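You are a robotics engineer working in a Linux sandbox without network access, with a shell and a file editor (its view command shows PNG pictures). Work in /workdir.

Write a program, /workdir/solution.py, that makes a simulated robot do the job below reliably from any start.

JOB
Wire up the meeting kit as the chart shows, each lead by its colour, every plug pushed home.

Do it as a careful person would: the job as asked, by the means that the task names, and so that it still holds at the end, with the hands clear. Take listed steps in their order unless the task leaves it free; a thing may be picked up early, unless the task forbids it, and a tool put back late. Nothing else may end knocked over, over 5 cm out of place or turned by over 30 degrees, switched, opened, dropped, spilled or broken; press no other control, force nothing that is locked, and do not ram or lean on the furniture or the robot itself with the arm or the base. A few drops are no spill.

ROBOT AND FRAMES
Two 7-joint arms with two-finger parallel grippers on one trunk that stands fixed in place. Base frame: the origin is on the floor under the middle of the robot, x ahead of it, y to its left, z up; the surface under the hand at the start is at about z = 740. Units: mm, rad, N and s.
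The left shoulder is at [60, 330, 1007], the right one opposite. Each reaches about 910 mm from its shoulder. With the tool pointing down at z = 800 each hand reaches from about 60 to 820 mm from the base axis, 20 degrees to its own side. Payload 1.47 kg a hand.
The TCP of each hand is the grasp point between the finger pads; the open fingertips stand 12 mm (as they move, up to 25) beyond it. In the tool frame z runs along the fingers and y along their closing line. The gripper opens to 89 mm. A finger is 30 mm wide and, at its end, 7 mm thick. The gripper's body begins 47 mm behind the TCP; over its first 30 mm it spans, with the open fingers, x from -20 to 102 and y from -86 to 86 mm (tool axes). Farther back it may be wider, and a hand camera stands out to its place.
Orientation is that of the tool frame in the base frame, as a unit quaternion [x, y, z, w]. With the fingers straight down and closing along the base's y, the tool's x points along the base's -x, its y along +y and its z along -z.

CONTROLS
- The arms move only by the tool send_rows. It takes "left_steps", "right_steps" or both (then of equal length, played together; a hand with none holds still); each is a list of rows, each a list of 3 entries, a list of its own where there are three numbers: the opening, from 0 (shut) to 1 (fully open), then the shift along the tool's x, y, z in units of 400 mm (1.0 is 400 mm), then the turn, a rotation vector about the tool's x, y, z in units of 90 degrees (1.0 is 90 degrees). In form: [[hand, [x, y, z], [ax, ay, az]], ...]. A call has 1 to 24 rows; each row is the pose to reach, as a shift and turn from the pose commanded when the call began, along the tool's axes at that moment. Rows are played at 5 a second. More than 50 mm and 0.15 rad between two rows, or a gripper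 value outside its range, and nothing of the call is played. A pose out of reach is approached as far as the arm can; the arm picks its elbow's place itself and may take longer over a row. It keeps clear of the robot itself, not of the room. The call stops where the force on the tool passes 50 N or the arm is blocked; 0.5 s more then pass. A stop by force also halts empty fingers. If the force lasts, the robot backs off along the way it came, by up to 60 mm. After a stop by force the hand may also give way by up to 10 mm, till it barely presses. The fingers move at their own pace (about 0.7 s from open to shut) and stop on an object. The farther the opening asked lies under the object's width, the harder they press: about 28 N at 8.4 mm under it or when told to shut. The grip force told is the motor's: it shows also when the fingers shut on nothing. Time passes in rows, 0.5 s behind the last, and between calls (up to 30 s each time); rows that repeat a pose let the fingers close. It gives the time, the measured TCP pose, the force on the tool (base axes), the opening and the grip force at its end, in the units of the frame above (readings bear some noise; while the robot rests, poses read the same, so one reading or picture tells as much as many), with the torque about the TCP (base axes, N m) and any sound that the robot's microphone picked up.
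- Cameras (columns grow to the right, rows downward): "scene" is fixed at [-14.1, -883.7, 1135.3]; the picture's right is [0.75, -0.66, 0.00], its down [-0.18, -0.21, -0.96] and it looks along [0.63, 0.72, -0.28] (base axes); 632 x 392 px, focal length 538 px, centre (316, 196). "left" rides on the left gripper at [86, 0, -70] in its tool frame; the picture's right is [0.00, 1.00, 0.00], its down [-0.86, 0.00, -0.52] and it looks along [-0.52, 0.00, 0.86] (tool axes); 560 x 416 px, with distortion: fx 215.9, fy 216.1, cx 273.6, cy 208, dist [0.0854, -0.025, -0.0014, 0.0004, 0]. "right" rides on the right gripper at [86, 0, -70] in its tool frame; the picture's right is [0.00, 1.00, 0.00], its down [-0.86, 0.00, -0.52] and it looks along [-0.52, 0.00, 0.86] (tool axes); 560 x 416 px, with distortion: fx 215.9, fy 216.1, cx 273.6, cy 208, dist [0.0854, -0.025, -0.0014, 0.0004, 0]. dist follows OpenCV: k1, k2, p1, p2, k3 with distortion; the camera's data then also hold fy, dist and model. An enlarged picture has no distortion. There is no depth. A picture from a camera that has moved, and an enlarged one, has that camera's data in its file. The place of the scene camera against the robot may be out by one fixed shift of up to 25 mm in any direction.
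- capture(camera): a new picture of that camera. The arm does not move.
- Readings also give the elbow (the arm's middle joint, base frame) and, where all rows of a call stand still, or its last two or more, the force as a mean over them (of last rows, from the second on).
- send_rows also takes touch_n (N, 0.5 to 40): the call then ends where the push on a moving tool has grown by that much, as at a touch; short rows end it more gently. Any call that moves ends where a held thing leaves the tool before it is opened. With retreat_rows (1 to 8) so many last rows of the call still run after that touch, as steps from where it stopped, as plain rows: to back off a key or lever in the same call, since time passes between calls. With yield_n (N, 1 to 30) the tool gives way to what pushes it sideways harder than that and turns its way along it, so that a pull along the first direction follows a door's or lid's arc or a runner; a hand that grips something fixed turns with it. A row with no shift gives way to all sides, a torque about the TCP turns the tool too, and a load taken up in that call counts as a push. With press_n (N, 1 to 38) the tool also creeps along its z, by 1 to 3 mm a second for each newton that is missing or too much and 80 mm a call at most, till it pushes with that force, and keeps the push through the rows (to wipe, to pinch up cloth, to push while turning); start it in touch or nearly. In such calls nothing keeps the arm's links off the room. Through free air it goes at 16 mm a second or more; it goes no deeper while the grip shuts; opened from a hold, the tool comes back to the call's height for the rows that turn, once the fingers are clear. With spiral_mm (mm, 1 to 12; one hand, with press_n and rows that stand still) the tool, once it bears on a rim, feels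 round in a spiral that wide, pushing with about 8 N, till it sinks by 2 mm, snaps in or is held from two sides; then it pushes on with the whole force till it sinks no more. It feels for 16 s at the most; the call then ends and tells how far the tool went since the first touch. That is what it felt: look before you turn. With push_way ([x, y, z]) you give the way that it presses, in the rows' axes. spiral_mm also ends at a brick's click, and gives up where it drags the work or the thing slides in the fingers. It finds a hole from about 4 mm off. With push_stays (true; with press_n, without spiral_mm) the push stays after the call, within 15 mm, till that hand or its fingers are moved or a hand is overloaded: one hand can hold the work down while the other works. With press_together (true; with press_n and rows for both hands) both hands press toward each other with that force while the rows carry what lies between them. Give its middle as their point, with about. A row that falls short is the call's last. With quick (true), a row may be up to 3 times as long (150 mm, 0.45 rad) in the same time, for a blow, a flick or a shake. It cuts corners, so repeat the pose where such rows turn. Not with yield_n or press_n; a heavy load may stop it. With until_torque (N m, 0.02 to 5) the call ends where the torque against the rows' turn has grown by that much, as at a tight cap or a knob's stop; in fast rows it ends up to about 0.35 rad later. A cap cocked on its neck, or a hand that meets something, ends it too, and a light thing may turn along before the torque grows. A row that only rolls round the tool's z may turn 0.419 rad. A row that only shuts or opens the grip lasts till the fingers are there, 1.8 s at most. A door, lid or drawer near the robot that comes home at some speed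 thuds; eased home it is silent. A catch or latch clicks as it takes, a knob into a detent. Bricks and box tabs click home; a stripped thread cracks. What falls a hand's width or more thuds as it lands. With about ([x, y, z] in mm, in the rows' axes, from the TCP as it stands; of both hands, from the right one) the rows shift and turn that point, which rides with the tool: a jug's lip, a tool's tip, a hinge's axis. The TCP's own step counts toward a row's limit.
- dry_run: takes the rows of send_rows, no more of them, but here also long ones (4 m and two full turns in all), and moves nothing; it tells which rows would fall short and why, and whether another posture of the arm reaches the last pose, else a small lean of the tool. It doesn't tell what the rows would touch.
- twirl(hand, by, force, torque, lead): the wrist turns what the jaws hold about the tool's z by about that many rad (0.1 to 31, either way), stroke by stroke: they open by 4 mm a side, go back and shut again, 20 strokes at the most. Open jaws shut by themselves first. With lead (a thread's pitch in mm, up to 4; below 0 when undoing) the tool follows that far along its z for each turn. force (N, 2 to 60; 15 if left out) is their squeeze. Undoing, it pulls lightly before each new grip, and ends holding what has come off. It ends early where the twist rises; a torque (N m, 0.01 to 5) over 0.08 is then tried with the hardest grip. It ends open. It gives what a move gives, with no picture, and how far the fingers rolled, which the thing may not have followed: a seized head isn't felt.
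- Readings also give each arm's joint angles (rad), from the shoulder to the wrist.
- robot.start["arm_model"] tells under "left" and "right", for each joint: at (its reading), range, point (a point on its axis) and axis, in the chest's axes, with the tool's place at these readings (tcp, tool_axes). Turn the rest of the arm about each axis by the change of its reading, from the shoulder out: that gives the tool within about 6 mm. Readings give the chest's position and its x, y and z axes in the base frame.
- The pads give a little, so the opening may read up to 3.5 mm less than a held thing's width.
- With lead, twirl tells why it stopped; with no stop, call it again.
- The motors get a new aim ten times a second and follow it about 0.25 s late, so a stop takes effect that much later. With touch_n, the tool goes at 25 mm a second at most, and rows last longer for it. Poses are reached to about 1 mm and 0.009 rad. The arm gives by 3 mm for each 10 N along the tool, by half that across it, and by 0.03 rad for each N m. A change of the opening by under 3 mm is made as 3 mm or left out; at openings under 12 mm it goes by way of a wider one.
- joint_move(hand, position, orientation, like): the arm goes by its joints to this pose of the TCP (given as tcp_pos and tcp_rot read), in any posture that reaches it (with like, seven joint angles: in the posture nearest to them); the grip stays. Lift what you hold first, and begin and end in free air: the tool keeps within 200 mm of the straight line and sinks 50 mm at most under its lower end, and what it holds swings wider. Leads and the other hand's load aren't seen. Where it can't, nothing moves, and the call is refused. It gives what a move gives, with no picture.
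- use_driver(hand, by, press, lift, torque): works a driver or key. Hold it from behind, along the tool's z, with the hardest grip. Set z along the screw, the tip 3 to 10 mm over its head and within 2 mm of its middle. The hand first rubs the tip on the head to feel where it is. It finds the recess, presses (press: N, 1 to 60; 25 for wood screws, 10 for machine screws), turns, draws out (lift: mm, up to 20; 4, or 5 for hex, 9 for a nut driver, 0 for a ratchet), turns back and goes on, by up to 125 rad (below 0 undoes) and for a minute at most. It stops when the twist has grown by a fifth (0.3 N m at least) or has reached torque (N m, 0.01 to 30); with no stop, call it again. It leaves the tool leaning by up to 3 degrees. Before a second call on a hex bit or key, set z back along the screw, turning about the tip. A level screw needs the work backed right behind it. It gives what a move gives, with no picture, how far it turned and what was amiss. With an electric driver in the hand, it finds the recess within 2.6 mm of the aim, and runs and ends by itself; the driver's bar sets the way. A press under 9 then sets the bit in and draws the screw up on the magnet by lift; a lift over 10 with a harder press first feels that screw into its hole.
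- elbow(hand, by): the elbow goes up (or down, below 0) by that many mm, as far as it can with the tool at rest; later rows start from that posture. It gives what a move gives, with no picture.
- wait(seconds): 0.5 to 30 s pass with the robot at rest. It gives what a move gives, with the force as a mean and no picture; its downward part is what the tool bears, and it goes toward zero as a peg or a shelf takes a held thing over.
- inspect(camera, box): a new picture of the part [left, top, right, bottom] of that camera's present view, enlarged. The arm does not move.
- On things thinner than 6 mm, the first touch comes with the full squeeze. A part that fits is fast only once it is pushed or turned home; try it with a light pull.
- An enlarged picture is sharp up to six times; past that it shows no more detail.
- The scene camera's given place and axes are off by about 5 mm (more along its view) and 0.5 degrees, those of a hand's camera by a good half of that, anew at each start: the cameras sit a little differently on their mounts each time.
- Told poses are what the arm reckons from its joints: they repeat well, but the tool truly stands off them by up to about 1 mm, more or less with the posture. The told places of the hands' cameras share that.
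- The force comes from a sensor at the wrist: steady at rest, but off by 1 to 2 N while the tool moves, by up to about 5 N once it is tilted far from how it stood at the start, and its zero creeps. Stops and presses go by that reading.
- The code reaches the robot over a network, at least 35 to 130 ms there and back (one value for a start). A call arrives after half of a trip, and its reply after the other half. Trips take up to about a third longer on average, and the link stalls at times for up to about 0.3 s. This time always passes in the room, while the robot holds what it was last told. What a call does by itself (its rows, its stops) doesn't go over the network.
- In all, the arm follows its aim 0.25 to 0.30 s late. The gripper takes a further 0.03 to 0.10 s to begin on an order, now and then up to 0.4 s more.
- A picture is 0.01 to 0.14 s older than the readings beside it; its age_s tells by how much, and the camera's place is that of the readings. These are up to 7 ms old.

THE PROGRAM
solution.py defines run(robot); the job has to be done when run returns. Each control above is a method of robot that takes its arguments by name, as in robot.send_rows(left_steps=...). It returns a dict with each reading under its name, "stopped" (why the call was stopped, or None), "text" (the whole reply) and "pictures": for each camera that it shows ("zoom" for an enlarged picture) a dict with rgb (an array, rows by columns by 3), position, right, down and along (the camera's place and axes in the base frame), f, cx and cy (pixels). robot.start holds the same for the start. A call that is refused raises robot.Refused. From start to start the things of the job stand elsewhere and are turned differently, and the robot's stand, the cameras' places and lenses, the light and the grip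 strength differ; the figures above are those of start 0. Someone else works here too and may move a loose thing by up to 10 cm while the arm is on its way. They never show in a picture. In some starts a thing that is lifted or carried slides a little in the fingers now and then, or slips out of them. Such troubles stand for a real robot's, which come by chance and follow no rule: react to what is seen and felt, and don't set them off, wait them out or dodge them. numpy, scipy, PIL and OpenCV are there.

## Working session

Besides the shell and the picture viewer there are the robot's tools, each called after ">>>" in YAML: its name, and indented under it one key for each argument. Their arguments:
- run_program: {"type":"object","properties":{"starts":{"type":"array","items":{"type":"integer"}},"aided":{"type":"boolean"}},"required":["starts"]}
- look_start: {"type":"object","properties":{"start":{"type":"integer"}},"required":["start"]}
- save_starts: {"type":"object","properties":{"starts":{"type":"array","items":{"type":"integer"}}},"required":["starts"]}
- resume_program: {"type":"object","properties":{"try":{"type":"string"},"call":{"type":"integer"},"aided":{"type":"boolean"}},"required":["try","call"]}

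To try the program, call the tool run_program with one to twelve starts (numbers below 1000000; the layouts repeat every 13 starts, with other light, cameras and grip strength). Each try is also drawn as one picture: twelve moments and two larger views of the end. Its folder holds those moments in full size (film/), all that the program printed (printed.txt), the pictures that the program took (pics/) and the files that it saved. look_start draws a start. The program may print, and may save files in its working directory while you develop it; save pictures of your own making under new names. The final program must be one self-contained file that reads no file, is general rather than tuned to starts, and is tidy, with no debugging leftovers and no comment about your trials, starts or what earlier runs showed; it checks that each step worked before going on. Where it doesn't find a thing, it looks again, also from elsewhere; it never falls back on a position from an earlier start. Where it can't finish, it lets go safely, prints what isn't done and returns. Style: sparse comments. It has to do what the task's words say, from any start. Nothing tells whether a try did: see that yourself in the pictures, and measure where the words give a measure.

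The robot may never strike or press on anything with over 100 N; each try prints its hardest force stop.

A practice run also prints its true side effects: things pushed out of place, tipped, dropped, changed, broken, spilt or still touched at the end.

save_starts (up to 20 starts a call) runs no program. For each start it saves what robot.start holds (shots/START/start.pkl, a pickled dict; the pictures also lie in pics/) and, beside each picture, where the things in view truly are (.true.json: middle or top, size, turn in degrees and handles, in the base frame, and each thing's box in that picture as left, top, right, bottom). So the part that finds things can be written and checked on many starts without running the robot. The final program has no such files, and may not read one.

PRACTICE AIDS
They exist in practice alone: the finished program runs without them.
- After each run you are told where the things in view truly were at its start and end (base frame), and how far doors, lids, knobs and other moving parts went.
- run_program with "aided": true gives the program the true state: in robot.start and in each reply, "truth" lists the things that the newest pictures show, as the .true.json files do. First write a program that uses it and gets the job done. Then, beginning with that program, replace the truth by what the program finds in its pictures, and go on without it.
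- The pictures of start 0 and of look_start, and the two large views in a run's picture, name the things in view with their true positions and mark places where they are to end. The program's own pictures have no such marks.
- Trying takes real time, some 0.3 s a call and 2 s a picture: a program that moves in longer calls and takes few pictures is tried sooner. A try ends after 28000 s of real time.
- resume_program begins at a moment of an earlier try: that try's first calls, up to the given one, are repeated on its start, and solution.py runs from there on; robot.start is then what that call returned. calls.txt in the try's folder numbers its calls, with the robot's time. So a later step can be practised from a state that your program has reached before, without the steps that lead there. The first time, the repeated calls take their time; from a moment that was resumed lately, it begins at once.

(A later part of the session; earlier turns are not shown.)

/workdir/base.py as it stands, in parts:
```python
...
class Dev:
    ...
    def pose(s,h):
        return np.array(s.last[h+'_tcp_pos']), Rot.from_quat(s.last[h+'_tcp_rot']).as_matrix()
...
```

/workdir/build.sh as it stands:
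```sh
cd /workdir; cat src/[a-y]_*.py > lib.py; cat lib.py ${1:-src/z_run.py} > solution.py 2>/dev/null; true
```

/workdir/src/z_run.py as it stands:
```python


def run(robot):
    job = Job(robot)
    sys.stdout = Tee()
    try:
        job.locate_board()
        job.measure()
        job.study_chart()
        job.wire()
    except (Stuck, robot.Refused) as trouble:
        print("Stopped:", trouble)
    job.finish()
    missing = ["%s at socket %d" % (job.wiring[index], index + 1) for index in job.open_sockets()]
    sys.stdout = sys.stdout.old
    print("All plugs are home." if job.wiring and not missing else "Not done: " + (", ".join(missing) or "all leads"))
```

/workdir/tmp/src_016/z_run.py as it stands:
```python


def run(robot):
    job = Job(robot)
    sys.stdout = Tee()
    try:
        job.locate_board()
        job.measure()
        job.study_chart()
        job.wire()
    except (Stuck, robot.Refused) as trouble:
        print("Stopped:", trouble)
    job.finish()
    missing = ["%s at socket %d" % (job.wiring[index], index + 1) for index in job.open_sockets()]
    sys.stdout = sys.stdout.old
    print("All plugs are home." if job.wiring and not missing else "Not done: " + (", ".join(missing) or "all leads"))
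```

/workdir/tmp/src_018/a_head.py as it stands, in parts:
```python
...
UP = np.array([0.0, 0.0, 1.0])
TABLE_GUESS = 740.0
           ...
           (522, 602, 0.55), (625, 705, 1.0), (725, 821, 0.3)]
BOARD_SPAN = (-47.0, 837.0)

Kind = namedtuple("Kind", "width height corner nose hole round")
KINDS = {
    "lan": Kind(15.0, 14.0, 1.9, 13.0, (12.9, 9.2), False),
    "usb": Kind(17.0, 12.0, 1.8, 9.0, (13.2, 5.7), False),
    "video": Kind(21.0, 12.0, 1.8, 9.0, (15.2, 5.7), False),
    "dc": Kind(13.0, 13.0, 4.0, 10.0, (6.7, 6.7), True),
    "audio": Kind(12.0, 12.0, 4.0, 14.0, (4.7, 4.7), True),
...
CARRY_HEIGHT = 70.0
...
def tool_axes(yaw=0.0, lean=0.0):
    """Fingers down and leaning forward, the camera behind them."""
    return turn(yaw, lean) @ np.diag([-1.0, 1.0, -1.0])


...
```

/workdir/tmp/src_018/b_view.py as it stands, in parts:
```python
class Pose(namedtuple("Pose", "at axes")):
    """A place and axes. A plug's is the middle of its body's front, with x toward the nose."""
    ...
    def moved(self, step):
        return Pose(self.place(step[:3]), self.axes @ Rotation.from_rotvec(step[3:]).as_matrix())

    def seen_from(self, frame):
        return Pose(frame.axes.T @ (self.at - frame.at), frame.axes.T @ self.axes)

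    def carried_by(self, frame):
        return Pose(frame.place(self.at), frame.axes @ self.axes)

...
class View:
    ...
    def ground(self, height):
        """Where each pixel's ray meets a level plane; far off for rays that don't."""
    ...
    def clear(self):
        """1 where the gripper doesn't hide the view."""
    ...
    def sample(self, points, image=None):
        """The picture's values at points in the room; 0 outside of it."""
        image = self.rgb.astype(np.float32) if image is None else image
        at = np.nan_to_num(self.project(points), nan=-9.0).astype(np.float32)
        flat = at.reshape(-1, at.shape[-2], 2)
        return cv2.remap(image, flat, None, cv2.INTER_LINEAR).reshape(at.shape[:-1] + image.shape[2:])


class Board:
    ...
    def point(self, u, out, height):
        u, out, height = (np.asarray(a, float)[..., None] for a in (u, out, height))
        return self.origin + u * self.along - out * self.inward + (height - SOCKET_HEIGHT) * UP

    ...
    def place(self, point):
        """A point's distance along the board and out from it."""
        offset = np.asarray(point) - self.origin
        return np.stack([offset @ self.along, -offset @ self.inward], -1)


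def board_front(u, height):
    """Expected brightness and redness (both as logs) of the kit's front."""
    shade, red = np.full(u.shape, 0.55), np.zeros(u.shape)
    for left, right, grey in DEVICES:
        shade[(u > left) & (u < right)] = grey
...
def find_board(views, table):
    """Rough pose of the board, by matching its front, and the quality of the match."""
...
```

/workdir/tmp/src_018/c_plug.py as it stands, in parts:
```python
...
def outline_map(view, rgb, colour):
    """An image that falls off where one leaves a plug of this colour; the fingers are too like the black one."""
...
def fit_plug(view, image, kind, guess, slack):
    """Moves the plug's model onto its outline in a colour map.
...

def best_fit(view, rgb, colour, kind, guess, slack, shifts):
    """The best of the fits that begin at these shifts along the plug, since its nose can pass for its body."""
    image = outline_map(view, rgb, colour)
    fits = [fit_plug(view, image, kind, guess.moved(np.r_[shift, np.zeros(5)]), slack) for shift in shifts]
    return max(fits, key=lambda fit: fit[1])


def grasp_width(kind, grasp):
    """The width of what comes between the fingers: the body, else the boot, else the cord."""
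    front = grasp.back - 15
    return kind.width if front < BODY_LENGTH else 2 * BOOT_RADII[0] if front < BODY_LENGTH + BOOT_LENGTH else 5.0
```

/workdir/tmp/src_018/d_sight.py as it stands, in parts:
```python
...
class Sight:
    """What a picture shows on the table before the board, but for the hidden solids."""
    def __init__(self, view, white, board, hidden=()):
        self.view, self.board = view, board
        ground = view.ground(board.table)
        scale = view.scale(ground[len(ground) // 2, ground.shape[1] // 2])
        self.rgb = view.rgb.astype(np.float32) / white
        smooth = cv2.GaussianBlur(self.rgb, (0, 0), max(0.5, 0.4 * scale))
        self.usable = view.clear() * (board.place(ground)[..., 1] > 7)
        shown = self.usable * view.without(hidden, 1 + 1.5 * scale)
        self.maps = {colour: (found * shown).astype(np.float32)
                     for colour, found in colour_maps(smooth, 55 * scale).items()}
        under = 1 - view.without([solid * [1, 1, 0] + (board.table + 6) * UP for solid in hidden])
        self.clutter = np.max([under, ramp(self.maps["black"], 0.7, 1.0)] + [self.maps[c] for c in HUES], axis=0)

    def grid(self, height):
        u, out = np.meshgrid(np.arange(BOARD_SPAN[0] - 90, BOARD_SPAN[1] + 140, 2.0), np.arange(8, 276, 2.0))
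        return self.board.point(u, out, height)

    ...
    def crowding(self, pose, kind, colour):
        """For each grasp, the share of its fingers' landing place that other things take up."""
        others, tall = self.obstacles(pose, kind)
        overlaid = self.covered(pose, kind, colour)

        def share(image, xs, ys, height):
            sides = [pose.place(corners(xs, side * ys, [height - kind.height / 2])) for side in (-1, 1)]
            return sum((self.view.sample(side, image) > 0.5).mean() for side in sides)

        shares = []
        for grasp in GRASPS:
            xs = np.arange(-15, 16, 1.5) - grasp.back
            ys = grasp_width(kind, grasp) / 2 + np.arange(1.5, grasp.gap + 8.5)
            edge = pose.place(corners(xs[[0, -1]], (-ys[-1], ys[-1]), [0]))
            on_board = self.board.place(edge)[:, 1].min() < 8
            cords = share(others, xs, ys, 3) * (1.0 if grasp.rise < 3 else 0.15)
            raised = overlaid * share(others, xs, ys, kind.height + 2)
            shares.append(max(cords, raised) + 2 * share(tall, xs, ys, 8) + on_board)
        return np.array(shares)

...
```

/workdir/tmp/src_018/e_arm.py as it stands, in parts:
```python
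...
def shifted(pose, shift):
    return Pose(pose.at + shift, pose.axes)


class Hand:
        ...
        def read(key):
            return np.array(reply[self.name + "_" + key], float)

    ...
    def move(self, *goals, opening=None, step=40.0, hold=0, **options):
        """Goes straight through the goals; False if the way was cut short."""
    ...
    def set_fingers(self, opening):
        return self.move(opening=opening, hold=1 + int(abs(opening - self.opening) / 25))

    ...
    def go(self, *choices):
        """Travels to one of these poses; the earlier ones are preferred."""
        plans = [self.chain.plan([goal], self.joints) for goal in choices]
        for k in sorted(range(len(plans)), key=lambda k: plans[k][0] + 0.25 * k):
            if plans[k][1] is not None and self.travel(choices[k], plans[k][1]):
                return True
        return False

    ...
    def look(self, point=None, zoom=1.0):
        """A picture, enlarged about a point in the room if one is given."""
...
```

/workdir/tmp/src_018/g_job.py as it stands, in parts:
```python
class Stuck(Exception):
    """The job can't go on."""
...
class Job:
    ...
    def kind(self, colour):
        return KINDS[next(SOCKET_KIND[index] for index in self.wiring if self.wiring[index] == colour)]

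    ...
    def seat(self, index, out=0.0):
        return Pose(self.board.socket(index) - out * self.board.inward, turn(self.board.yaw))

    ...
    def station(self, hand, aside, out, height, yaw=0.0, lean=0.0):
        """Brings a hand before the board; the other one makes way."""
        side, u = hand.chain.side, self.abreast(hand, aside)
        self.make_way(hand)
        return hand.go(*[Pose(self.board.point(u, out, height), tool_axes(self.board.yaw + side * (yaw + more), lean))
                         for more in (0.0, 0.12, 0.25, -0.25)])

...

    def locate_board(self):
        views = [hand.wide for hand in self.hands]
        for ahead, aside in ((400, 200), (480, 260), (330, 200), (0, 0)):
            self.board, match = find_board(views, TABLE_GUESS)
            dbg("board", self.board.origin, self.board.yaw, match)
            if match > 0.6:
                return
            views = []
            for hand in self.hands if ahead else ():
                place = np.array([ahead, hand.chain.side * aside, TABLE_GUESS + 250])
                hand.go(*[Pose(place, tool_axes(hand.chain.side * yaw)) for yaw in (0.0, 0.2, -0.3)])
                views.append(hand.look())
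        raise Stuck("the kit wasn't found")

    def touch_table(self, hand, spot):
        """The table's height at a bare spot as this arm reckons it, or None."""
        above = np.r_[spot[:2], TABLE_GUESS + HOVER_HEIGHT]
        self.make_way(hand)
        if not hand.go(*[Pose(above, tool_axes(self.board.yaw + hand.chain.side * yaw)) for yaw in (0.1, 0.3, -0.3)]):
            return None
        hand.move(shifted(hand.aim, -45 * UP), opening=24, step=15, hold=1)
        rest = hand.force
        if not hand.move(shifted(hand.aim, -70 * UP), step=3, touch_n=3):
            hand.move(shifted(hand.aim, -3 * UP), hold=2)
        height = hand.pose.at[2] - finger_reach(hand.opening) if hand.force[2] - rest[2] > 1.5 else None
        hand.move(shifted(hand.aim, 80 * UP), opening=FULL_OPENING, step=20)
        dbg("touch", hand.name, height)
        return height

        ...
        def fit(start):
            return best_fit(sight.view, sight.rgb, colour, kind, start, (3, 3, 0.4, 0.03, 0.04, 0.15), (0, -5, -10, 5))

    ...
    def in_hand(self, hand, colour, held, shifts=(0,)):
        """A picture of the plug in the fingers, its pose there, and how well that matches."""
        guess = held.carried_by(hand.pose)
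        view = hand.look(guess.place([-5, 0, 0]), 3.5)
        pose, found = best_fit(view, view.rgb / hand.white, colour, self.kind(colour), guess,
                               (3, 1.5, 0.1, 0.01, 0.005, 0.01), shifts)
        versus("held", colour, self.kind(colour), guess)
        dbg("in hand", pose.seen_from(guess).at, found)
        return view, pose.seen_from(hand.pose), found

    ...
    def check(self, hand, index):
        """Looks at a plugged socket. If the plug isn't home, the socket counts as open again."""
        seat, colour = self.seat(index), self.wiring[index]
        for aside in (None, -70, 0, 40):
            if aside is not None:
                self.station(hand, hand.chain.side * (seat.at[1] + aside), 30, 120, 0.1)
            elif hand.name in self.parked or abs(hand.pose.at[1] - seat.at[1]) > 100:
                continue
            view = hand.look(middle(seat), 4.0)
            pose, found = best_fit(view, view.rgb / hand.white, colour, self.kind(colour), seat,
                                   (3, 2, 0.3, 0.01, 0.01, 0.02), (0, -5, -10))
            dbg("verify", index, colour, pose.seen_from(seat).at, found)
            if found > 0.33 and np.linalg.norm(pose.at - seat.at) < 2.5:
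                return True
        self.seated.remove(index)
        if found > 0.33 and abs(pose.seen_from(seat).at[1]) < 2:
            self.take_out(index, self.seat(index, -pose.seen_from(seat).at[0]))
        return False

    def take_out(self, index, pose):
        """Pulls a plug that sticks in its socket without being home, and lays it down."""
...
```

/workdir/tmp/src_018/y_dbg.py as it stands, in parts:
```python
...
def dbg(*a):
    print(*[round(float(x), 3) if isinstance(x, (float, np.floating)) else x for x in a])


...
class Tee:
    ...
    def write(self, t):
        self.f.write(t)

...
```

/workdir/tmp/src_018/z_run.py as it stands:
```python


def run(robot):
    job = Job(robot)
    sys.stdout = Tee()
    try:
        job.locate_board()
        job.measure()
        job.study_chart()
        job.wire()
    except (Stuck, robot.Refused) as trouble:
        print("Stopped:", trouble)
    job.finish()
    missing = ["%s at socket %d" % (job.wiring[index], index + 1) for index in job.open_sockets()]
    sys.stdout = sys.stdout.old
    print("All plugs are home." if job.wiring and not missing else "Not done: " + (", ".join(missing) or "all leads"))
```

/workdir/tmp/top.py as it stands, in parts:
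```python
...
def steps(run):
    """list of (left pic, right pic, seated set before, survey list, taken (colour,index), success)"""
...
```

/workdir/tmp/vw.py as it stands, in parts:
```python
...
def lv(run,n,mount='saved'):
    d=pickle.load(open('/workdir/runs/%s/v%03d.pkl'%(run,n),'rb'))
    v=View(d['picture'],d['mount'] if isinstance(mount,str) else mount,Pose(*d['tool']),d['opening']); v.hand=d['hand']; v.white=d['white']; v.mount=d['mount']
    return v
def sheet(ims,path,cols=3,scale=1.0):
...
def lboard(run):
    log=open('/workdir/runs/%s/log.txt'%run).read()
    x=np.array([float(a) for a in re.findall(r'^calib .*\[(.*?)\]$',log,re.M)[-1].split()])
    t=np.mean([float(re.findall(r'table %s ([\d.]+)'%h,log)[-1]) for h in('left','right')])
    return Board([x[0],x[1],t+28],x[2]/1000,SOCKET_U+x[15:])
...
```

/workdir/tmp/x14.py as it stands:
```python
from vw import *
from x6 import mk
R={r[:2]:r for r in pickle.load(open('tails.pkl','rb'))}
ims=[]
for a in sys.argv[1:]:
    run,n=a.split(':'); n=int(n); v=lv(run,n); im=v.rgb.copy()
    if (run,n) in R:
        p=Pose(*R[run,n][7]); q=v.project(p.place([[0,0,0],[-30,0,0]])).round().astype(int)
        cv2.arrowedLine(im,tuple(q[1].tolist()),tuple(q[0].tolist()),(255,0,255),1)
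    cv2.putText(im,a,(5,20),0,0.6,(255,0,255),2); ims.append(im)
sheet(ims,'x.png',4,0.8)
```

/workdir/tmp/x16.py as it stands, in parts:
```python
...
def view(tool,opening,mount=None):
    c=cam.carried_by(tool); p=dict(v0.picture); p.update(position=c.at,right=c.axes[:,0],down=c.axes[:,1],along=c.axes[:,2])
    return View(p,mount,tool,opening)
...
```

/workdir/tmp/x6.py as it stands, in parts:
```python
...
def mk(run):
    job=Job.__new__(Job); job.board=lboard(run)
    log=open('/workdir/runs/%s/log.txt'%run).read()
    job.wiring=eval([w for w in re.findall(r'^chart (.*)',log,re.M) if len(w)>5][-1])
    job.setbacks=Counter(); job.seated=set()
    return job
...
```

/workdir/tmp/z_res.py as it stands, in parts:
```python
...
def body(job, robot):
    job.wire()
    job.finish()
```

View /workdir/tmp/x.png

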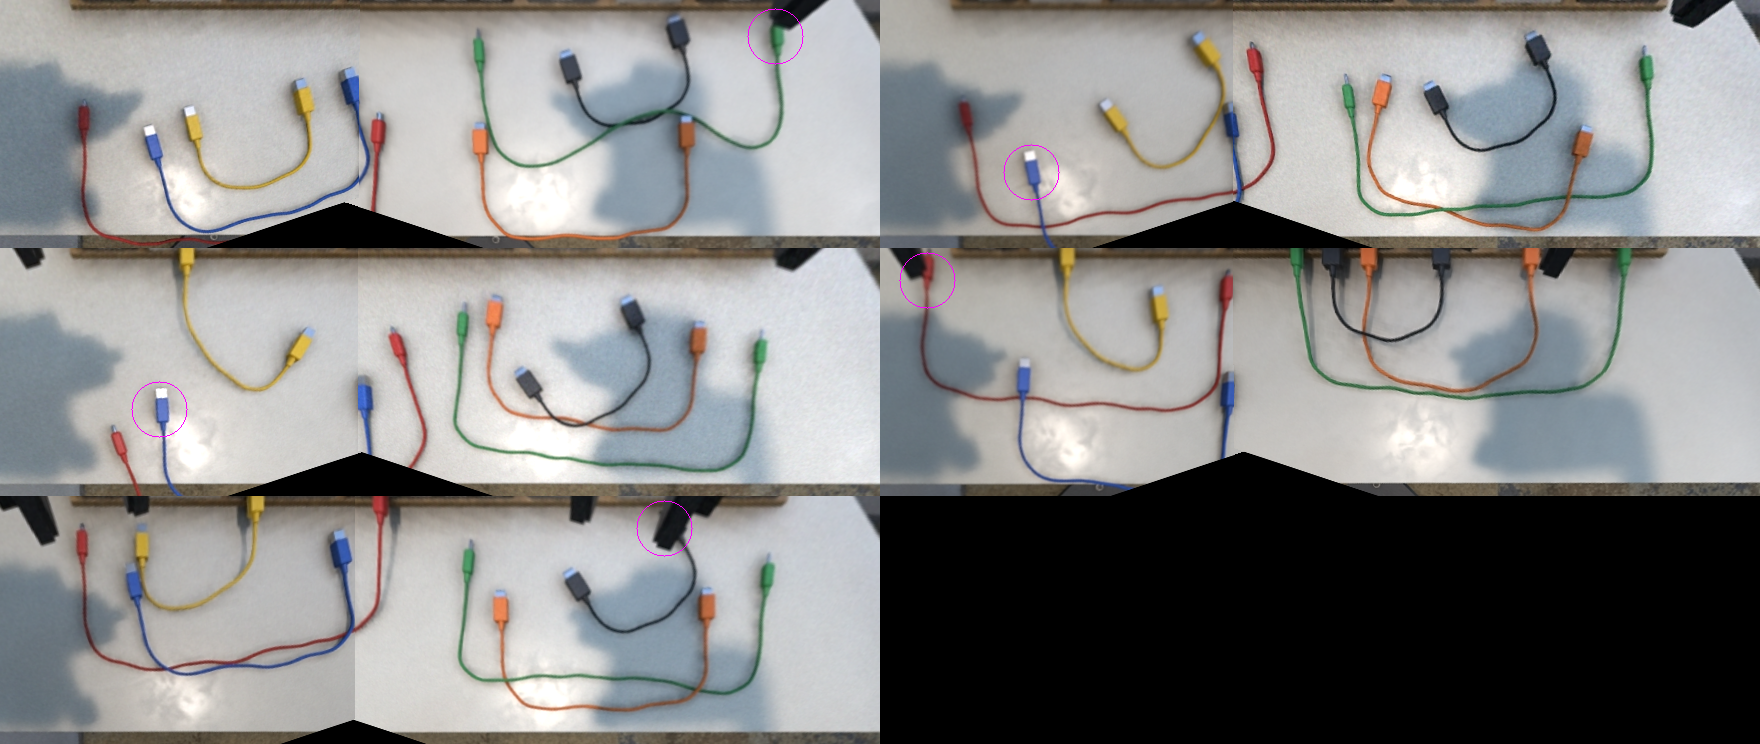

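```bash
cd /workdir/tmp; python3 x14.py 018_start105:82 018_start105:83 018_start113:64 018_start113:65 018_start113:66 018_start113:70 018_start114:79 018_start114:80 018_start114:89 018_start114:92 018_start106:73 018_start115:133; grep -n -A42 "TAKE black 10" ../runs/018_start113/log.txt | cut -c1-150
```

```text
362:=== TAKE black 10
363-plan right False 0.048
364-   right 428.8 [ 568.3 -154.5  845. ] F [ 0.2  0.3 -0.2] o 22.1 j7 -2.138 el -282.1  
365-   pic 64 right 649
366-close 1.25 0.804 [-0.49 -1.18 -0.14] -0.039 0.016
367-grasp 0 [0.  0.3 0.6 1.3 1.1 1.4 1.7 2.  2.8 2.6]
368-   right 430.6 [ 567.8 -154.7  821.4] F [ 0.2  0.  -0.2] o 34.7 j7 -2.103 el -279.1  
369-   right 435.3 [ 567.9 -154.6  766.6] F [-0.1  0.1 -0.3] o 34.7 j7 -2.094 el -271.7  
370-   right 436.8 [ 567.9 -154.5  766.5] F [ 0.   0.  -0.3] o 21.1 j7 -2.094 el -271.7  
371-width 0.1
372-   pic 65 right 764
373-in hand [-0.73 -0.2  -0.  ] 0.185
374-   right 442.1 [ 607.8 -106.1  809.8] F [-0.1  0.  -0.5] o 21.1 j7 -2.676 el -269.0  
375-   right 443.7 [ 608.  -106.1  789.6] F [ 0.1  0.  -0.6] o 21.1 j7 -2.669 el -266.8  
376-   pic 66 right 764
377-in hand [-0.58  0.23 -0.  ] 0.148
378-hole [ 0.   -0.67 -0.93] 0.949 shift [10.11  0.26  0.  ]
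379-   right 445.6 [ 618.  -105.8  789. ] F [ 0.2  0.  -0.6] o 21.1 j7 -2.676 el -265.9  
380-   right 447.3 [ 621.4 -105.9  788.7] F [-6.5 -0.3  0.9] o 21.1 j7 -2.688 el -266.9  
381-   right 448.5 [ 621.6 -105.5  788.2] F [-13.   -2.1   3.3] o 21.1 j7 -2.69 el -265.9  
382-   right 449.8 [ 621.9 -104.5  787.3] F [-17.   -2.4   4.4] o 21.1 j7 -2.69 el -265.9  
383-   right 451.1 [ 622.1 -104.3  787.1] F [-20.8  -2.4   5.9] o 21.1 j7 -2.693 el -266.0  
384-SPIRAL
385-   right 452.6 [ 622.  -104.5  787.7] F [-0.3  0.1 -0.4] o 21.1 j7 -2.693 el -266.1  
386-   right 453.8 [ 618.1 -106.   789.4] F [ 0.2  0.  -0.6] o 21.1 j7 -2.688 el -268.1  
387-   right 460.3 [ 631.2 -108.6  789.8] F [ 0.1  0.1 -1.1] o 20.7 j7 -2.712 el -267.9 heard: snap stopped in row 4 (right hand): it sank and bears a
388-   right 461.5 [ 631.3 -108.5  789.9] F [-7.3 -1.6  2. ] o 20.7 j7 -2.71 el -267.9  
389-   right 462.6 [ 631.3 -108.5  789.9] F [-0.6  0.1 -0.9] o 20.7 j7 -2.709 el -267.9  
390-   right 463.7 [ 631.4 -108.5  789.9] F [ 0.1  0.1 -0.7] o 30.9 j7 -2.71 el -268.0  
391-   right 465.0 [ 631.8 -109.   844.7] F [ 0.1  0.2 -0.6] o 30.9 j7 -2.714 el -273.1  
392-   pic 67 right 864
393-verify 10 black [-0.64 -0.32 -0.06] 0.795
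394-   right 467.2 [ 495.2 -290.7 1025.2] F [ 0.   0.3 -0.5] o 30.9 j7 -2.772 el -328.2  
395-   pic 68 left 216
396-   pic 69 right 216
397-survey 0 [('blue', [297.0, 124.0], 0.39, 1.01), ('red', [307.0, 23.0], 0.0, 1.0), ('red', [-65.0, 59.0], 0.13, 0.98)]
398-costs {5: 3.45, 0: 3.92, 6: 3.7} [29, 38, 67, 48, 67, 22]
399-=== TAKE blue 5
400-plan left False 0.043
401-   left 469.4 [507.2 150.2 845.3] F [ 0.5  0.4 -0.4] o 24.8 j7 -2.361 el 290.0  
402-   pic 70 left 654
403-close 1.152 0.991 [-1.17  0.09 -0.13] 0.021 0.01
404-grasp slide [3.07 3.76 3.78 2.69 4.31 4.53 4.71 4.13 2.8  2.6 ]
```

View /workdir/tmp/x.png

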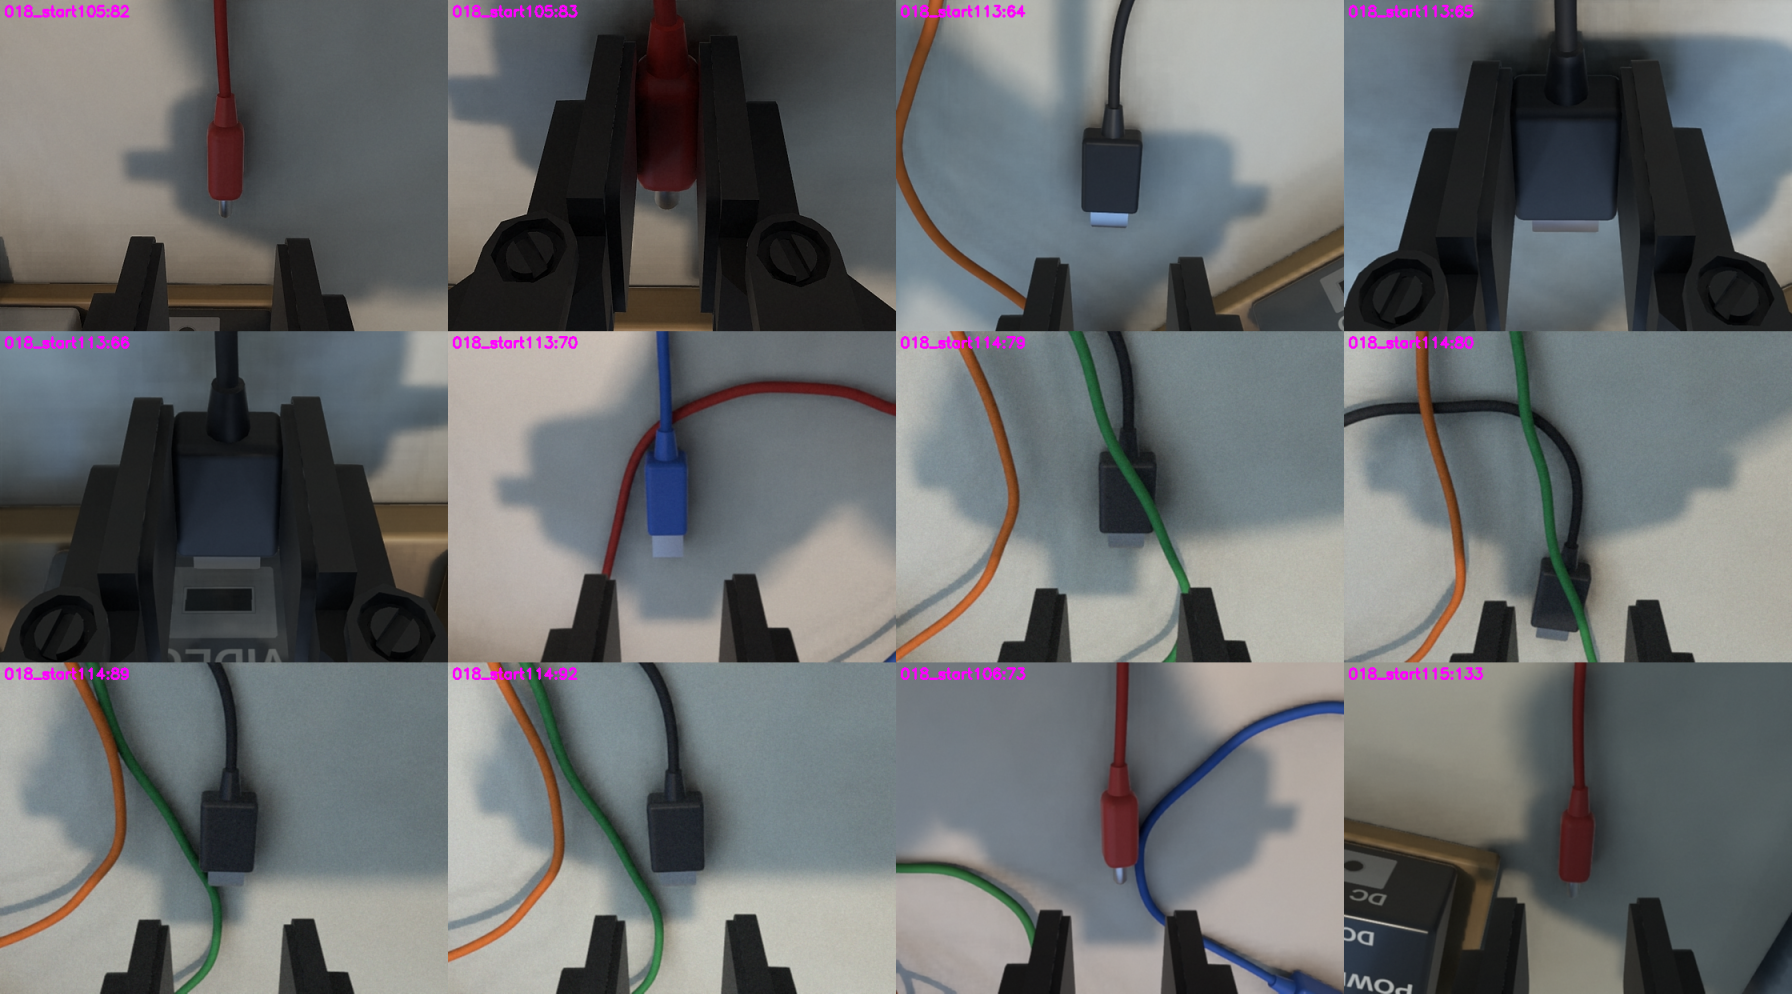

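```bash
cd /workdir/tmp; cat > x19.py <<'EOF'
import glob,re,os,numpy as np
for r in sorted(glob.glob('/workdir/runs/01[78]_*')):
    d={'left':[],'right':[]}; first=True
    for l in open(r+'/log.txt'):
        w=l.split()
        if l.startswith('=== TAKE'): col=w[2]; k=0
        if w and w[0]=='pic': hand=w[2]
        if l.startswith('in hand'):
            x=[float(a) for a in re.findall(r'-?\d[\d.]*',l)]
            if k==0: d[hand].append([col[:3].upper() if col=='black' else col[0],x[1]])
            else: d[hand][-1].append(d[hand][-1][1]+x[1])
            k+=1
    for h in d: print(os.path.basename(r),h[0],' '.join('%s %s'%(e[0],'/'.join('%.1f'%v for v in e[1:])) for e in d[h]))
EOF
python3 x19.py; grep calib ../runs/018_start113/log.txt
```

```text
017_start108 l r -1.9/-1.4 y -1.7/-2.0 y -2.1/-2.0 b -2.1/-2.3 b -2.2/-2.2 r -1.4/-2.0
017_start108 r g -0.1/-0.1 o 0.2/-0.6 BLA 0.2/0.8 BLA 0.5/0.5 o -1.0/-0.5 g 0.6/0.9
017_start112 l y 1.1/0.3 y 0.6/0.2 b 0.3/0.2 b -0.0/-0.1 r 1.0/0.2
017_start112 r r -0.3/-0.1 o 0.5/-0.2 g -0.3/0.2 BLA 0.4/0.6 BLA -0.9/-0.8 o -0.1/-0.6 g -0.5/-0.1
018_start104 l y 1.7/1.7 y 1.3/2.0 b 1.4/1.4 r 1.4/1.6
018_start104 r o 0.1/0.0 b 0.2/0.2 r 0.0/0.6 g 0.1/0.2 BLA -0.1/0.3 BLA -0.9/-0.6 o -0.2/-0.3 g -0.4/-0.5
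018_start105 l b -0.4/-0.3 y -0.1/-0.8 y -0.9/-0.8 b -0.3/-0.4 r -0.5 r -1.0/-0.7
018_start105 r g -0.0/0.5 o 0.7/0.2 r 0.5/-0.1 BLA -0.1/0.2 BLA 0.2/0.4 o 0.5/0.5 g 0.6/0.6
018_start106 l y -0.6/-0.7 y -0.4/-1.3 b -1.2/-1.2 r -1.5/-1.2 r -1.2/-1.5 b -0.1/-0.1
018_start106 r o 0.9/0.4 g -0.3/0.7 BLA 0.0/0.2 o 0.8/1.0 g 0.1/0.9 BLA -0.2/0.4
018_start107 l y 0.0/-0.1 b 0.5/0.4 r 0.6/0.4 b 0.4/0.0 y 0.2/0.6 r 0.7/0.4 g 0.3/0.1
018_start107 r o -0.3/-0.6 BLA 0.1/-0.3 BLA -0.1/0.1 o 0.5/-0.4 g 0.5/0.0
018_start109 l y -0.5/-0.2 y 0.6/0.8 b -0.8/-1.1 b -0.9/-0.8 r -0.7/-0.3
018_start109 r r 0.8/0.9 g 0.5/1.4 o 0.3/0.9 BLA 0.7/0.6 BLA 0.0/0.2 o 0.7/0.2 g 0.5/0.1
018_start110 l y -0.0/-0.9 y 0.1/-0.2 b -1.1/-1.3 r -0.7/-1.1 b -0.6/-1.9
018_start110 r o -0.6/-0.8 r -0.2/-0.4 g -0.0/-0.2 BLA 0.1/0.1 BLA -0.1/-0.2 o -0.1/-0.1 g -0.3/-0.6
018_start111 l y -0.8/-0.6 b -0.7/-0.6 y -0.7/-0.7 r -0.5/-0.7
018_start111 r g -0.0/-0.1 o -0.3/-0.8 BLA -0.4/-0.3 BLA -1.3/-0.8 o -0.6/-0.8 g -0.7/-0.3 r -0.4/0.2 b -0.1/0.5
018_start113 l g 0.8/0.5 y 0.5/-0.2 y 0.2/-0.3 b 0.5/0.8 r 0.3/0.6 r 0.3/0.6 b 0.7/1.1
018_start113 r o 1.5/1.7 BLA 2.0/2.3 o 2.4/2.1 g 1.6/2.8 BLA -0.2/0.0
018_start114 l y -0.4/-0.8 y -0.4/-1.4 b 0.2/0.6 r -0.0/-0.3
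018_start114 r BLA -1.3/-1.1 b -1.0/-0.9 r -1.5/-0.7 g -0.2/-0.2 o 0.0/0.1 o -0.4/-0.7 BLA -1.5/-1.2 g 0.4/0.1
018_start115 l y -1.2/-2.3 y -1.2/-1.1 b -1.3/-1.5 b -0.8/-0.7 r -0.9/-0.9
018_start115 r o -0.1/-0.4 BLA -1.1/-1.1 BLA -0.3/0.1 o -0.3/-1.0 g -0.8/-1.2 g -0.3/-0.6 r -0.2/-0.3
018_start116 l y -0.4/-0.6 b -0.5/-0.2 r -0.3/-0.4 b -0.0/0.0 r -0.2/-0.2 y -0.6/-0.5
018_start116 r o -0.4/-0.9 g -0.7/-1.3 BLA -1.3/-1.2 BLA -1.1/-0.9 o -0.4/-0.8 g -0.4/-0.5
calib 42 0.171 [1.05 1.23 1.25 1.28 1.32] [648.86 455.48   1.6    0.24   0.91  -3.63   3.33   4.04  -4.63   2.34  -3.4    3.23  -3.8    1.87   2.11  -0.69   0.    -0.36  -0.27  -0.31   0.09   0.1    0.14   0.06   0.13  -0.17   0.77   0.64]
```

```bash
cd /workdir/tmp; cat > x20.py <<'EOF'
import glob,re,os,numpy as np
rows=[]
for r in sorted(glob.glob('/workdir/runs/01[78]_*')):
    P=None
    for l in open(r+'/log.txt'):
        w=l.split()
        if l.startswith('=== TAKE'): col=w[2]; idx=w[3]
        if l.startswith('hole'): P=[]
        m=re.match(r'\s+(left|right) ([\d.]+) \[(.*?)\] F \[(.*?)\] o ([\d.]+)',l)
        if m and P is not None:
            P.append((np.array(m.group(3).split(),float),np.array(m.group(4).split(),float),float(m.group(5)),m.group(1)))
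        if l.startswith('verify') and P:
            near=[p for p in P if abs(p[0][0]-P[0][0][0])<1.5][-1]
            end=[p for p in P if abs(p[2]-P[0][2])<1.5][-1]
            F=np.array([p[1] for p in P])
            rows.append((os.path.basename(r)[4:],col,idx,end[3],end[0]-near[0],-F[:,0].min(),abs(F[:,1:]).max(0))); P=None
D=np.array([r[4] for r in rows]); print(len(D),D[:,1:].mean(0),D[:,1:].std(0))
for r in sorted(rows,key=lambda r:-np.hypot(*r[4][1:]))[:14]: print(r)
print('push'); 
for r in sorted(rows,key=lambda r:-r[5])[:8]: print(r)
EOF
python3 x20.py
cat > x21.py <<'EOF'
from vw import *
from x6 import mk
for run,n,col in (('018_start105',83,'red'),('018_start113',65,'black'),('018_start113',66,'black')):
    job=mk(run); v=lv(run,n); kind=job.kind(col)
    guess=Pose(np.array([-19.5,0,26.7-kind.height/2]),tool_axes(0).T).carried_by(v.tool)
    im=outline_map(v,v.rgb/v.white,col)
    for s in ((0,0),(0,2),(0,-2),(-5,0),(-10,0),(5,0)):
        p,f=fit_plug(v,im,kind,guess.moved(np.r_[s,0,0,0,0.]),(3,1.5,0.1,0.01,0.005,0.01))
        print(run,n,s,p.seen_from(guess).at,f)
EOF
python3 x21.py
```

```text
156 [-0.13717949 -0.3       ] [0.53699281 0.32245055]
('start113', 'black', '10', 'right', array([13.2, -2.5,  0.5]), np.float64(20.8), array([2.4, 5.9]))
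('start116', 'yellow', '2', 'left', array([17.6, -1.3, -0.4]), np.float64(16.3), array([1.4, 3.4]))
('start114', 'red', '0', 'left', array([16.1, -1.3, -0.3]), np.float64(14.4), array([1.4, 3.1]))
('start116', 'orange', '9', 'right', array([13.5,  1.2, -0.1]), np.float64(17.1), array([2.2, 4.5]))
('start113', 'yellow', '1', 'left', array([18.2,  1. , -0.6]), np.float64(18.8), array([1.2, 4. ]))
('start116', 'blue', '3', 'left', array([18.5, -1.1, -0.3]), np.float64(12.8), array([1. , 8.5]))
('start111', 'green', '7', 'right', array([19.4,  0.8, -0.8]), np.float64(11.0), array([1.9, 2.4]))
('start113', 'blue', '5', 'left', array([19.9, -0.8, -0.8]), np.float64(24.9), array([2.3, 5.9]))
('start111', 'yellow', '1', 'left', array([19.2, -1.1, -0.2]), np.float64(16.7), array([1. , 5.1]))
('start108', 'blue', '3', 'left', array([17.3, -1.1, -0.1]), np.float64(14.9), array([1.7, 4. ]))
('start107', 'black', '8', 'right', array([14.7, -1.1,  0. ]), np.float64(21.2), array([4.5, 5.7]))
('start116', 'orange', '11', 'right', array([12.2,  0.6,  0.9]), np.float64(16.0), array([0.7, 6.4]))
('start104', 'orange', '11', 'right', array([16.3,  0.4, -1. ]), np.float64(21.2), array([0.8, 6. ]))
('start114', 'green', '12', 'right', array([19.5, -0.9, -0.5]), np.float64(18.4), array([1.9, 1.6]))
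push
('start106', 'black', '10', 'right', array([18.3, -0.3, -0.8]), np.float64(32.2), array([3.7, 7.8]))
('start115', 'blue', '3', 'left', array([19. , -0.5, -0.7]), np.float64(30.0), array([2.5, 5.8]))
('start104', 'orange', '9', 'right', array([14.9,  0.6,  0. ]), np.float64(28.6), array([3.8, 8.1]))
('start104', 'blue', '3', 'left', array([17.6, -0.3,  0.6]), np.float64(25.3), array([3.6, 5.7]))
('start111', 'orange', '9', 'right', array([15.4,  0. ,  0.2]), np.float64(25.0), array([3.3, 7.2]))
('start113', 'blue', '5', 'left', array([19.9, -0.8, -0.8]), np.float64(24.9), array([2.3, 5.9]))
('start108', 'orange', '9', 'right', array([15.5,  0.7, -0.3]), np.float64(24.5), array([4.3, 6.4]))
('start114', 'black', '8', 'right', array([16. , -0.2, -0.4]), np.float64(24.5), array([5.3, 5.5]))
018_start105 83 (0, 0) [-0.6  -0.15  0.  ] 0.5
018_start105 83 (0, 2) [-0.58 -0.09  0.  ] 0.5188679245283019
018_start105 83 (0, -2) [-0.51 -0.72 -0.  ] 0.7169811320754716
018_start105 83 (-5, 0) [-0.62 -0.16  0.01] 0.4811320754716981
018_start105 83 (-10, 0) [-6.22 -0.13  0.  ] 0.33962264150943394
018_start105 83 (5, 0) [ 2.98  0.45 -0.  ] 0.4380952380952381
018_start113 65 (0, 0) [-1.26  1.84 -0.  ] 0.3177570093457944
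018_start113 65 (0, 2) [-1.27  1.92 -0.  ] 0.32710280373831774
018_start113 65 (0, -2) [-1.3  -2.53 -0.  ] 0.18691588785046728
018_start113 65 (-5, 0) [-1.28  1.85  0.  ] 0.3177570093457944
018_start113 65 (-10, 0) [-9.51 -0.    0.  ] 0.10185185185185185
018_start113 65 (5, 0) [ 2.42  1.58 -0.  ] 0.2336448598130841
018_start113 66 (0, 0) [-1.22  1.9  -0.01] 0.38317757009345793
018_start113 66 (0, 2) [-1.21  2.   -0.01] 0.35514018691588783
018_start113 66 (0, -2) [-1.24 -1.91 -0.  ] 0.17757009345794392
018_start113 66 (-5, 0) [-1.24  1.9  -0.  ] 0.38317757009345793
018_start113 66 (-10, 0) [-8.22  0.05  0.  ] 0.046296296296296294
018_start113 66 (5, 0) [ 1.9   1.74 -0.  ] 0.1588785046728972
```

```bash
cd /workdir; cat > tmp/ed.py <<'EOF'
def sub(path, old, new):
    s=open(path).read()
    assert s.count(old)==1, (path, old, s.count(old))
    open(path,'w').write(s.replace(old,new))
def between(path, a, b, new):
    s=open(path).read()
    i=s.index(a); j=s.index(b,i) if b else len(s)
    open(path,'w').write(s[:i]+new+s[j:])
H,B,C,S,T,A,J=['/workdir/src/'+n+'.py' for n in 'a_head b_view c_plug d_sight d_tangle e_arm g_job'.split()]
EOF
cd tmp; python3 - <<'EOF'
from ed import *
between(C,'def best_fit(','def grasp_width(','''def best_fit(view, rgb, colour, kind, guess, slack, shifts, asides=()):
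    """The best of the fits that begin at these shifts along the plug and aside; its nose can pass for its body."""
    image = outline_map(view, rgb, colour)
    starts = [(shift, 0) for shift in shifts] + [(0, aside) for aside in asides]
    fits = [fit_plug(view, image, kind, guess.moved(np.r_[start, np.zeros(4)]), slack) for start in starts]
    return max(fits, key=lambda fit: fit[1])


''')
sub(J,"(3, 1.5, 0.1, 0.01, 0.005, 0.01), shifts)","(3, 1.5, 0.1, 0.01, 0.005, 0.01), shifts, (-2, 2))")
between(J,'    def locate_board(','    def touch_table(','''    def locate_board(self):
        """Finds the board roughly, from the start's pictures or else from better places."""
        self.board, best = find_board([hand.wide for hand in self.hands], TABLE_GUESS)
        dbg("board", self.board.origin, self.board.yaw, best)
        for ahead in (np.clip(self.board.origin[0] - 180, 310, 520), 330, 420, 500):
            if best > 0.62:
                break
            for hand in self.hands:
                place = np.array([ahead, hand.chain.side * 220, TABLE_GUESS + 250])
                hand.go(*[Pose(place, tool_axes(hand.chain.side * yaw)) for yaw in (0.0, 0.2, -0.3)])
            board, match = find_board([hand.look() for hand in self.hands], TABLE_GUESS)
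            dbg("board", board.origin, board.yaw, match)
            if match > best:
                self.board, best = board, match
        if best < 0.45:
            raise Stuck("the kit wasn't found")

''')
sub(B,'''        return np.stack([offset @ self.along, -offset @ self.inward], -1)
''','''        return np.stack([offset @ self.along, -offset @ self.inward], -1)

    def room(self, point):
        """How far a point is before the board or beyond one of its ends."""
        u, out = np.moveaxis(self.place(point), -1, 0)
        return np.maximum(out, np.maximum(BOARD_SPAN[0] - u, u - BOARD_SPAN[1]))
''')
sub(S,"self.usable = view.clear() * (board.place(ground)[..., 1] > 7)",
"self.usable = view.clear() * (np.minimum(board.room(ground), board.room(view.ground(board.table + KIT_HEIGHT))) > 7)")
sub(S,"np.arange(8, 276, 2.0))","np.arange(-50, 280, 2.0))")
sub(S,"on_board = self.board.place(edge)[:, 1].min() < 8","on_board = self.board.room(edge).min() < 8")
sub(H,"BOARD_SPAN = (-47.0, 837.0)\n","BOARD_SPAN = (-47.0, 837.0)\nKIT_HEIGHT = 70.0\n")
sub(J,'''            if found > 0.33 and np.linalg.norm(pose.at - seat.at) < 2.5:
                return True
        self.seated.remove(index)
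        if found > 0.33 and abs(pose.seen_from(seat).at[1]) < 2:
            self.take_out(index, self.seat(index, -pose.seen_from(seat).at[0]))
''','''            deep, aside, _ = pose.seen_from(seat).at
            there = found > 0.33 and abs(aside) < 4
            if there and abs(deep - 1) < 3.4:
                return True
        self.seated.remove(index)
        if there and deep < 0:
            self.take_out(index, shifted(self.seat(index, -deep), UP * (hand.table - self.board.table)))
''')
sub(J,'''        for aside in (None, -70, 0, 40):
            if aside is not None:
                self.station(hand, hand.chain.side * (seat.at[1] + aside), 30, 120, 0.1)
''','''        for offset in (None, -70, 40, 0):
            if offset is not None:
                self.station(hand, hand.chain.side * (seat.at[1] + offset), 30, 120, 0.1)
''')
EOF
cd ..; bash build.sh; cd tmp; cat > x22.py <<'EOF'
from top import *
from x6 import mk
import types
ims=[]
for run,k in (('018_start115',8),('018_start109',0),('018_start107',0),('018_start113',3)):
    job=mk(run); st=steps(run)[k]
    for n in st['pics']:
        v=lv(run,n); S=Sight(v,v.white,job.board)
        im=v.rgb*(0.45+0.55*S.usable[...,None]); im[S.maps['black']>0.5]=(255,0,255); ims.append(im)
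sheet(ims,'x.png',4,0.8)
EOF
python3 x22.py
```

```text
(no output)
```

View /workdir/tmp/x.png

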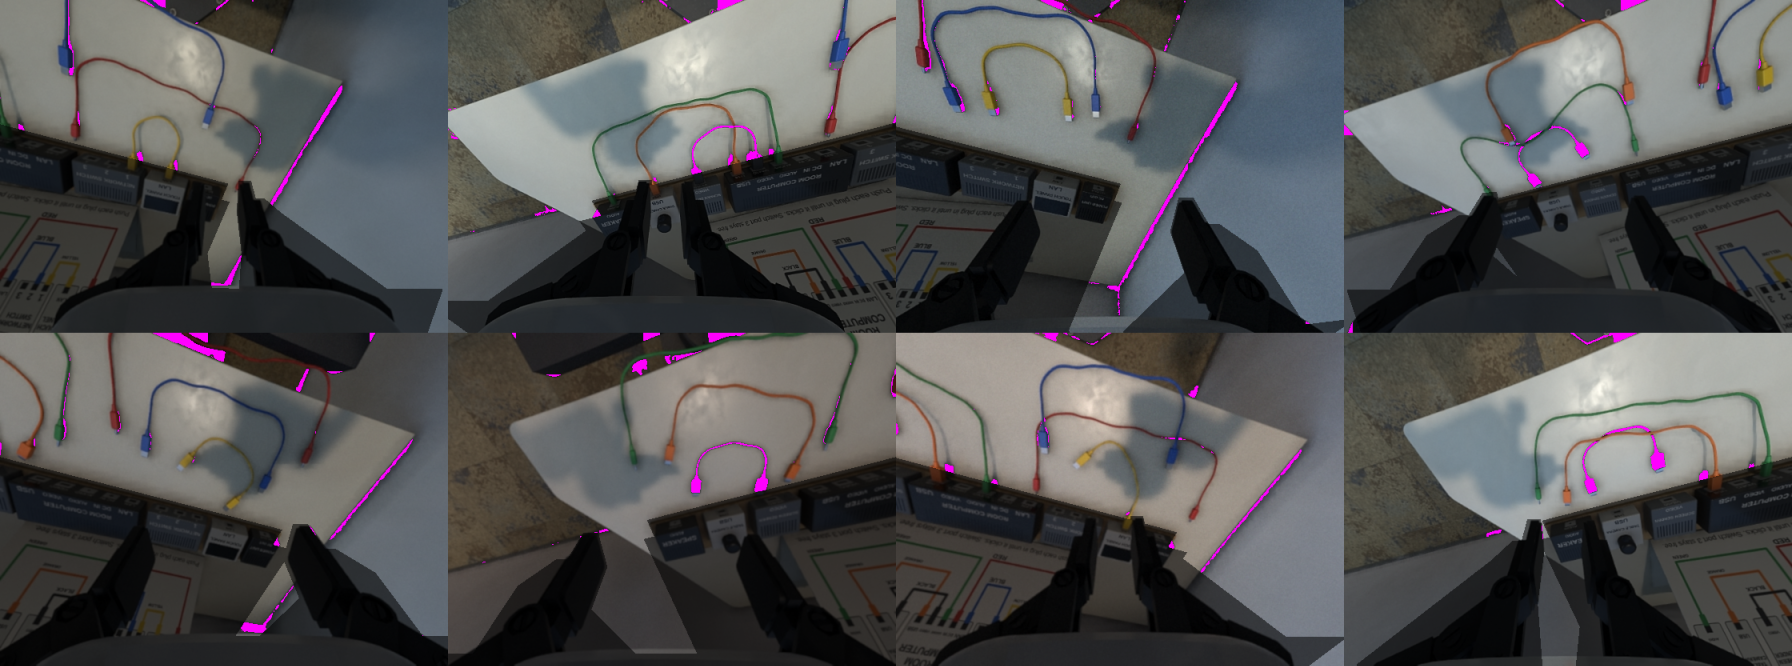

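```bash
cd /workdir/tmp; cat > x23.py <<'EOF'
from top import *
for run in sorted(glob.glob('/workdir/runs/01[78]_*')):
    run=run.split('/')[-1]; b=lboard(run); v=lv(run,steps(run)[0]['pics'][0]); S=Sight(v,v.white,b)
    u=np.arange(-330,-60.); out=np.arange(60,220,10.)
    m=v.sample(b.point(u[None],out[:,None],0),S.maps['black']).mean(0)
    print(run,b.origin[:2].round(),u[m>0.5][[0,-1]] if (m>0.5).any() else None)
EOF
python3 x23.py
cat > z_stress.py <<'EOF'


def stress(job, robot):
    rng = np.random.default_rng(int(abs(robot.start["left_tcp_pos"][0]) * 1000 + abs(robot.start["right_tcp_pos"][1]) * 10))
    best, carry, push = job.next_socket, job.carry, job.push
    left = dict(order=ORDER, drop=DROP, half=HALF)

    def next_socket(plugs, sights):
        index = best(plugs, sights)
        if left["order"] and rng.random() < 0.7:
            left["order"] -= 1
            dbg("RANDOM")
            return int(rng.choice(sorted(plugs)))
        return index

    def dropping(hand, goal):
        if left["drop"] and rng.random() < 0.3:
            left["drop"] -= 1
            high = [Pose(np.r_[pose.at[:2], hand.table + CARRY_HEIGHT], pose.axes) for pose in (hand.aim, goal)]
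            way = between(high[0], high[1], 5, 0.1)
            if not hand.move(high[0], way[rng.integers(len(way))], step=5, touch_n=5):
                raise Snagged
            dbg("DROP")
            hand.set_fingers(hand.opening + 10)
            hand.move(hold=2)
            hand.set_fingers(0)
            return False
        return carry(hand, goal)

    def half(hand, rest, first_step, inside=False):
        if left["half"] and not inside and rng.random() < 0.2:
            left["half"] -= 1
            kind = min(KINDS.values(), key=lambda kind: abs(kind.width - hand.opening))
            hand.move(shifted(hand.aim, job.board.inward * kind.nose), step=2, hold=2, touch_n=8)
            dbg("HALF")
            return True
        return push(hand, rest, first_step, inside)

    job.next_socket, job.carry, job.push = next_socket, dropping, half


EOF
python3 - <<'EOF'
from ed import *
sub(S,"np.arange(BOARD_SPAN[0] - 90, BOARD_SPAN[1] + 140, 2.0)","np.arange(BOARD_SPAN[0] - 80, BOARD_SPAN[1] + 140, 2.0)")
EOF
cat > mkstress.sh <<'EOF'
cd /workdir; (echo "ORDER, DROP, HALF = $1, $2, $3"; cat tmp/z_stress.py; sed 's/    sys.stdout = Tee()/    sys.stdout = Tee(); stress(job, robot)/' src/z_run.py) > tmp/z_s.py; bash build.sh tmp/z_s.py
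EOF
bash mkstress.sh 0 3 1; cd ..; python3 -c "import solution"
```

```text
017_start108 [649. 354.] [-189. -183.]
017_start112 [700. 304.] [-188. -182.]
018_start104 [650. 305.] [-189. -183.]
018_start105 [600. 304.] [-189. -182.]
018_start106 [700. 354.] [-189. -182.]
018_start107 [499. 455.] [-189. -183.]
018_start109 [601. 304.] [-189. -182.]
018_start110 [649. 304.] [-187. -181.]
018_start111 [700. 304.] [-189. -183.]
018_start113 [649. 455.] [-188. -183.]
018_start114 [700. 304.] [-189. -182.]
018_start115 [599. 304.] [-189. -182.]
018_start116 [700. 354.] [-189. -182.]
```

```bash
cd /workdir/tmp; python3 - <<'EOF'
from ed import *
sub(S,"np.arange(BOARD_SPAN[0] - 80, BOARD_SPAN[1] + 140, 2.0)","np.arange(BOARD_SPAN[0] - 60, BOARD_SPAN[1] + 140, 2.0)")
EOF
bash mkstress.sh 0 3 1; cd ..; python3 -c "import solution"
```

```text
(no output)
```

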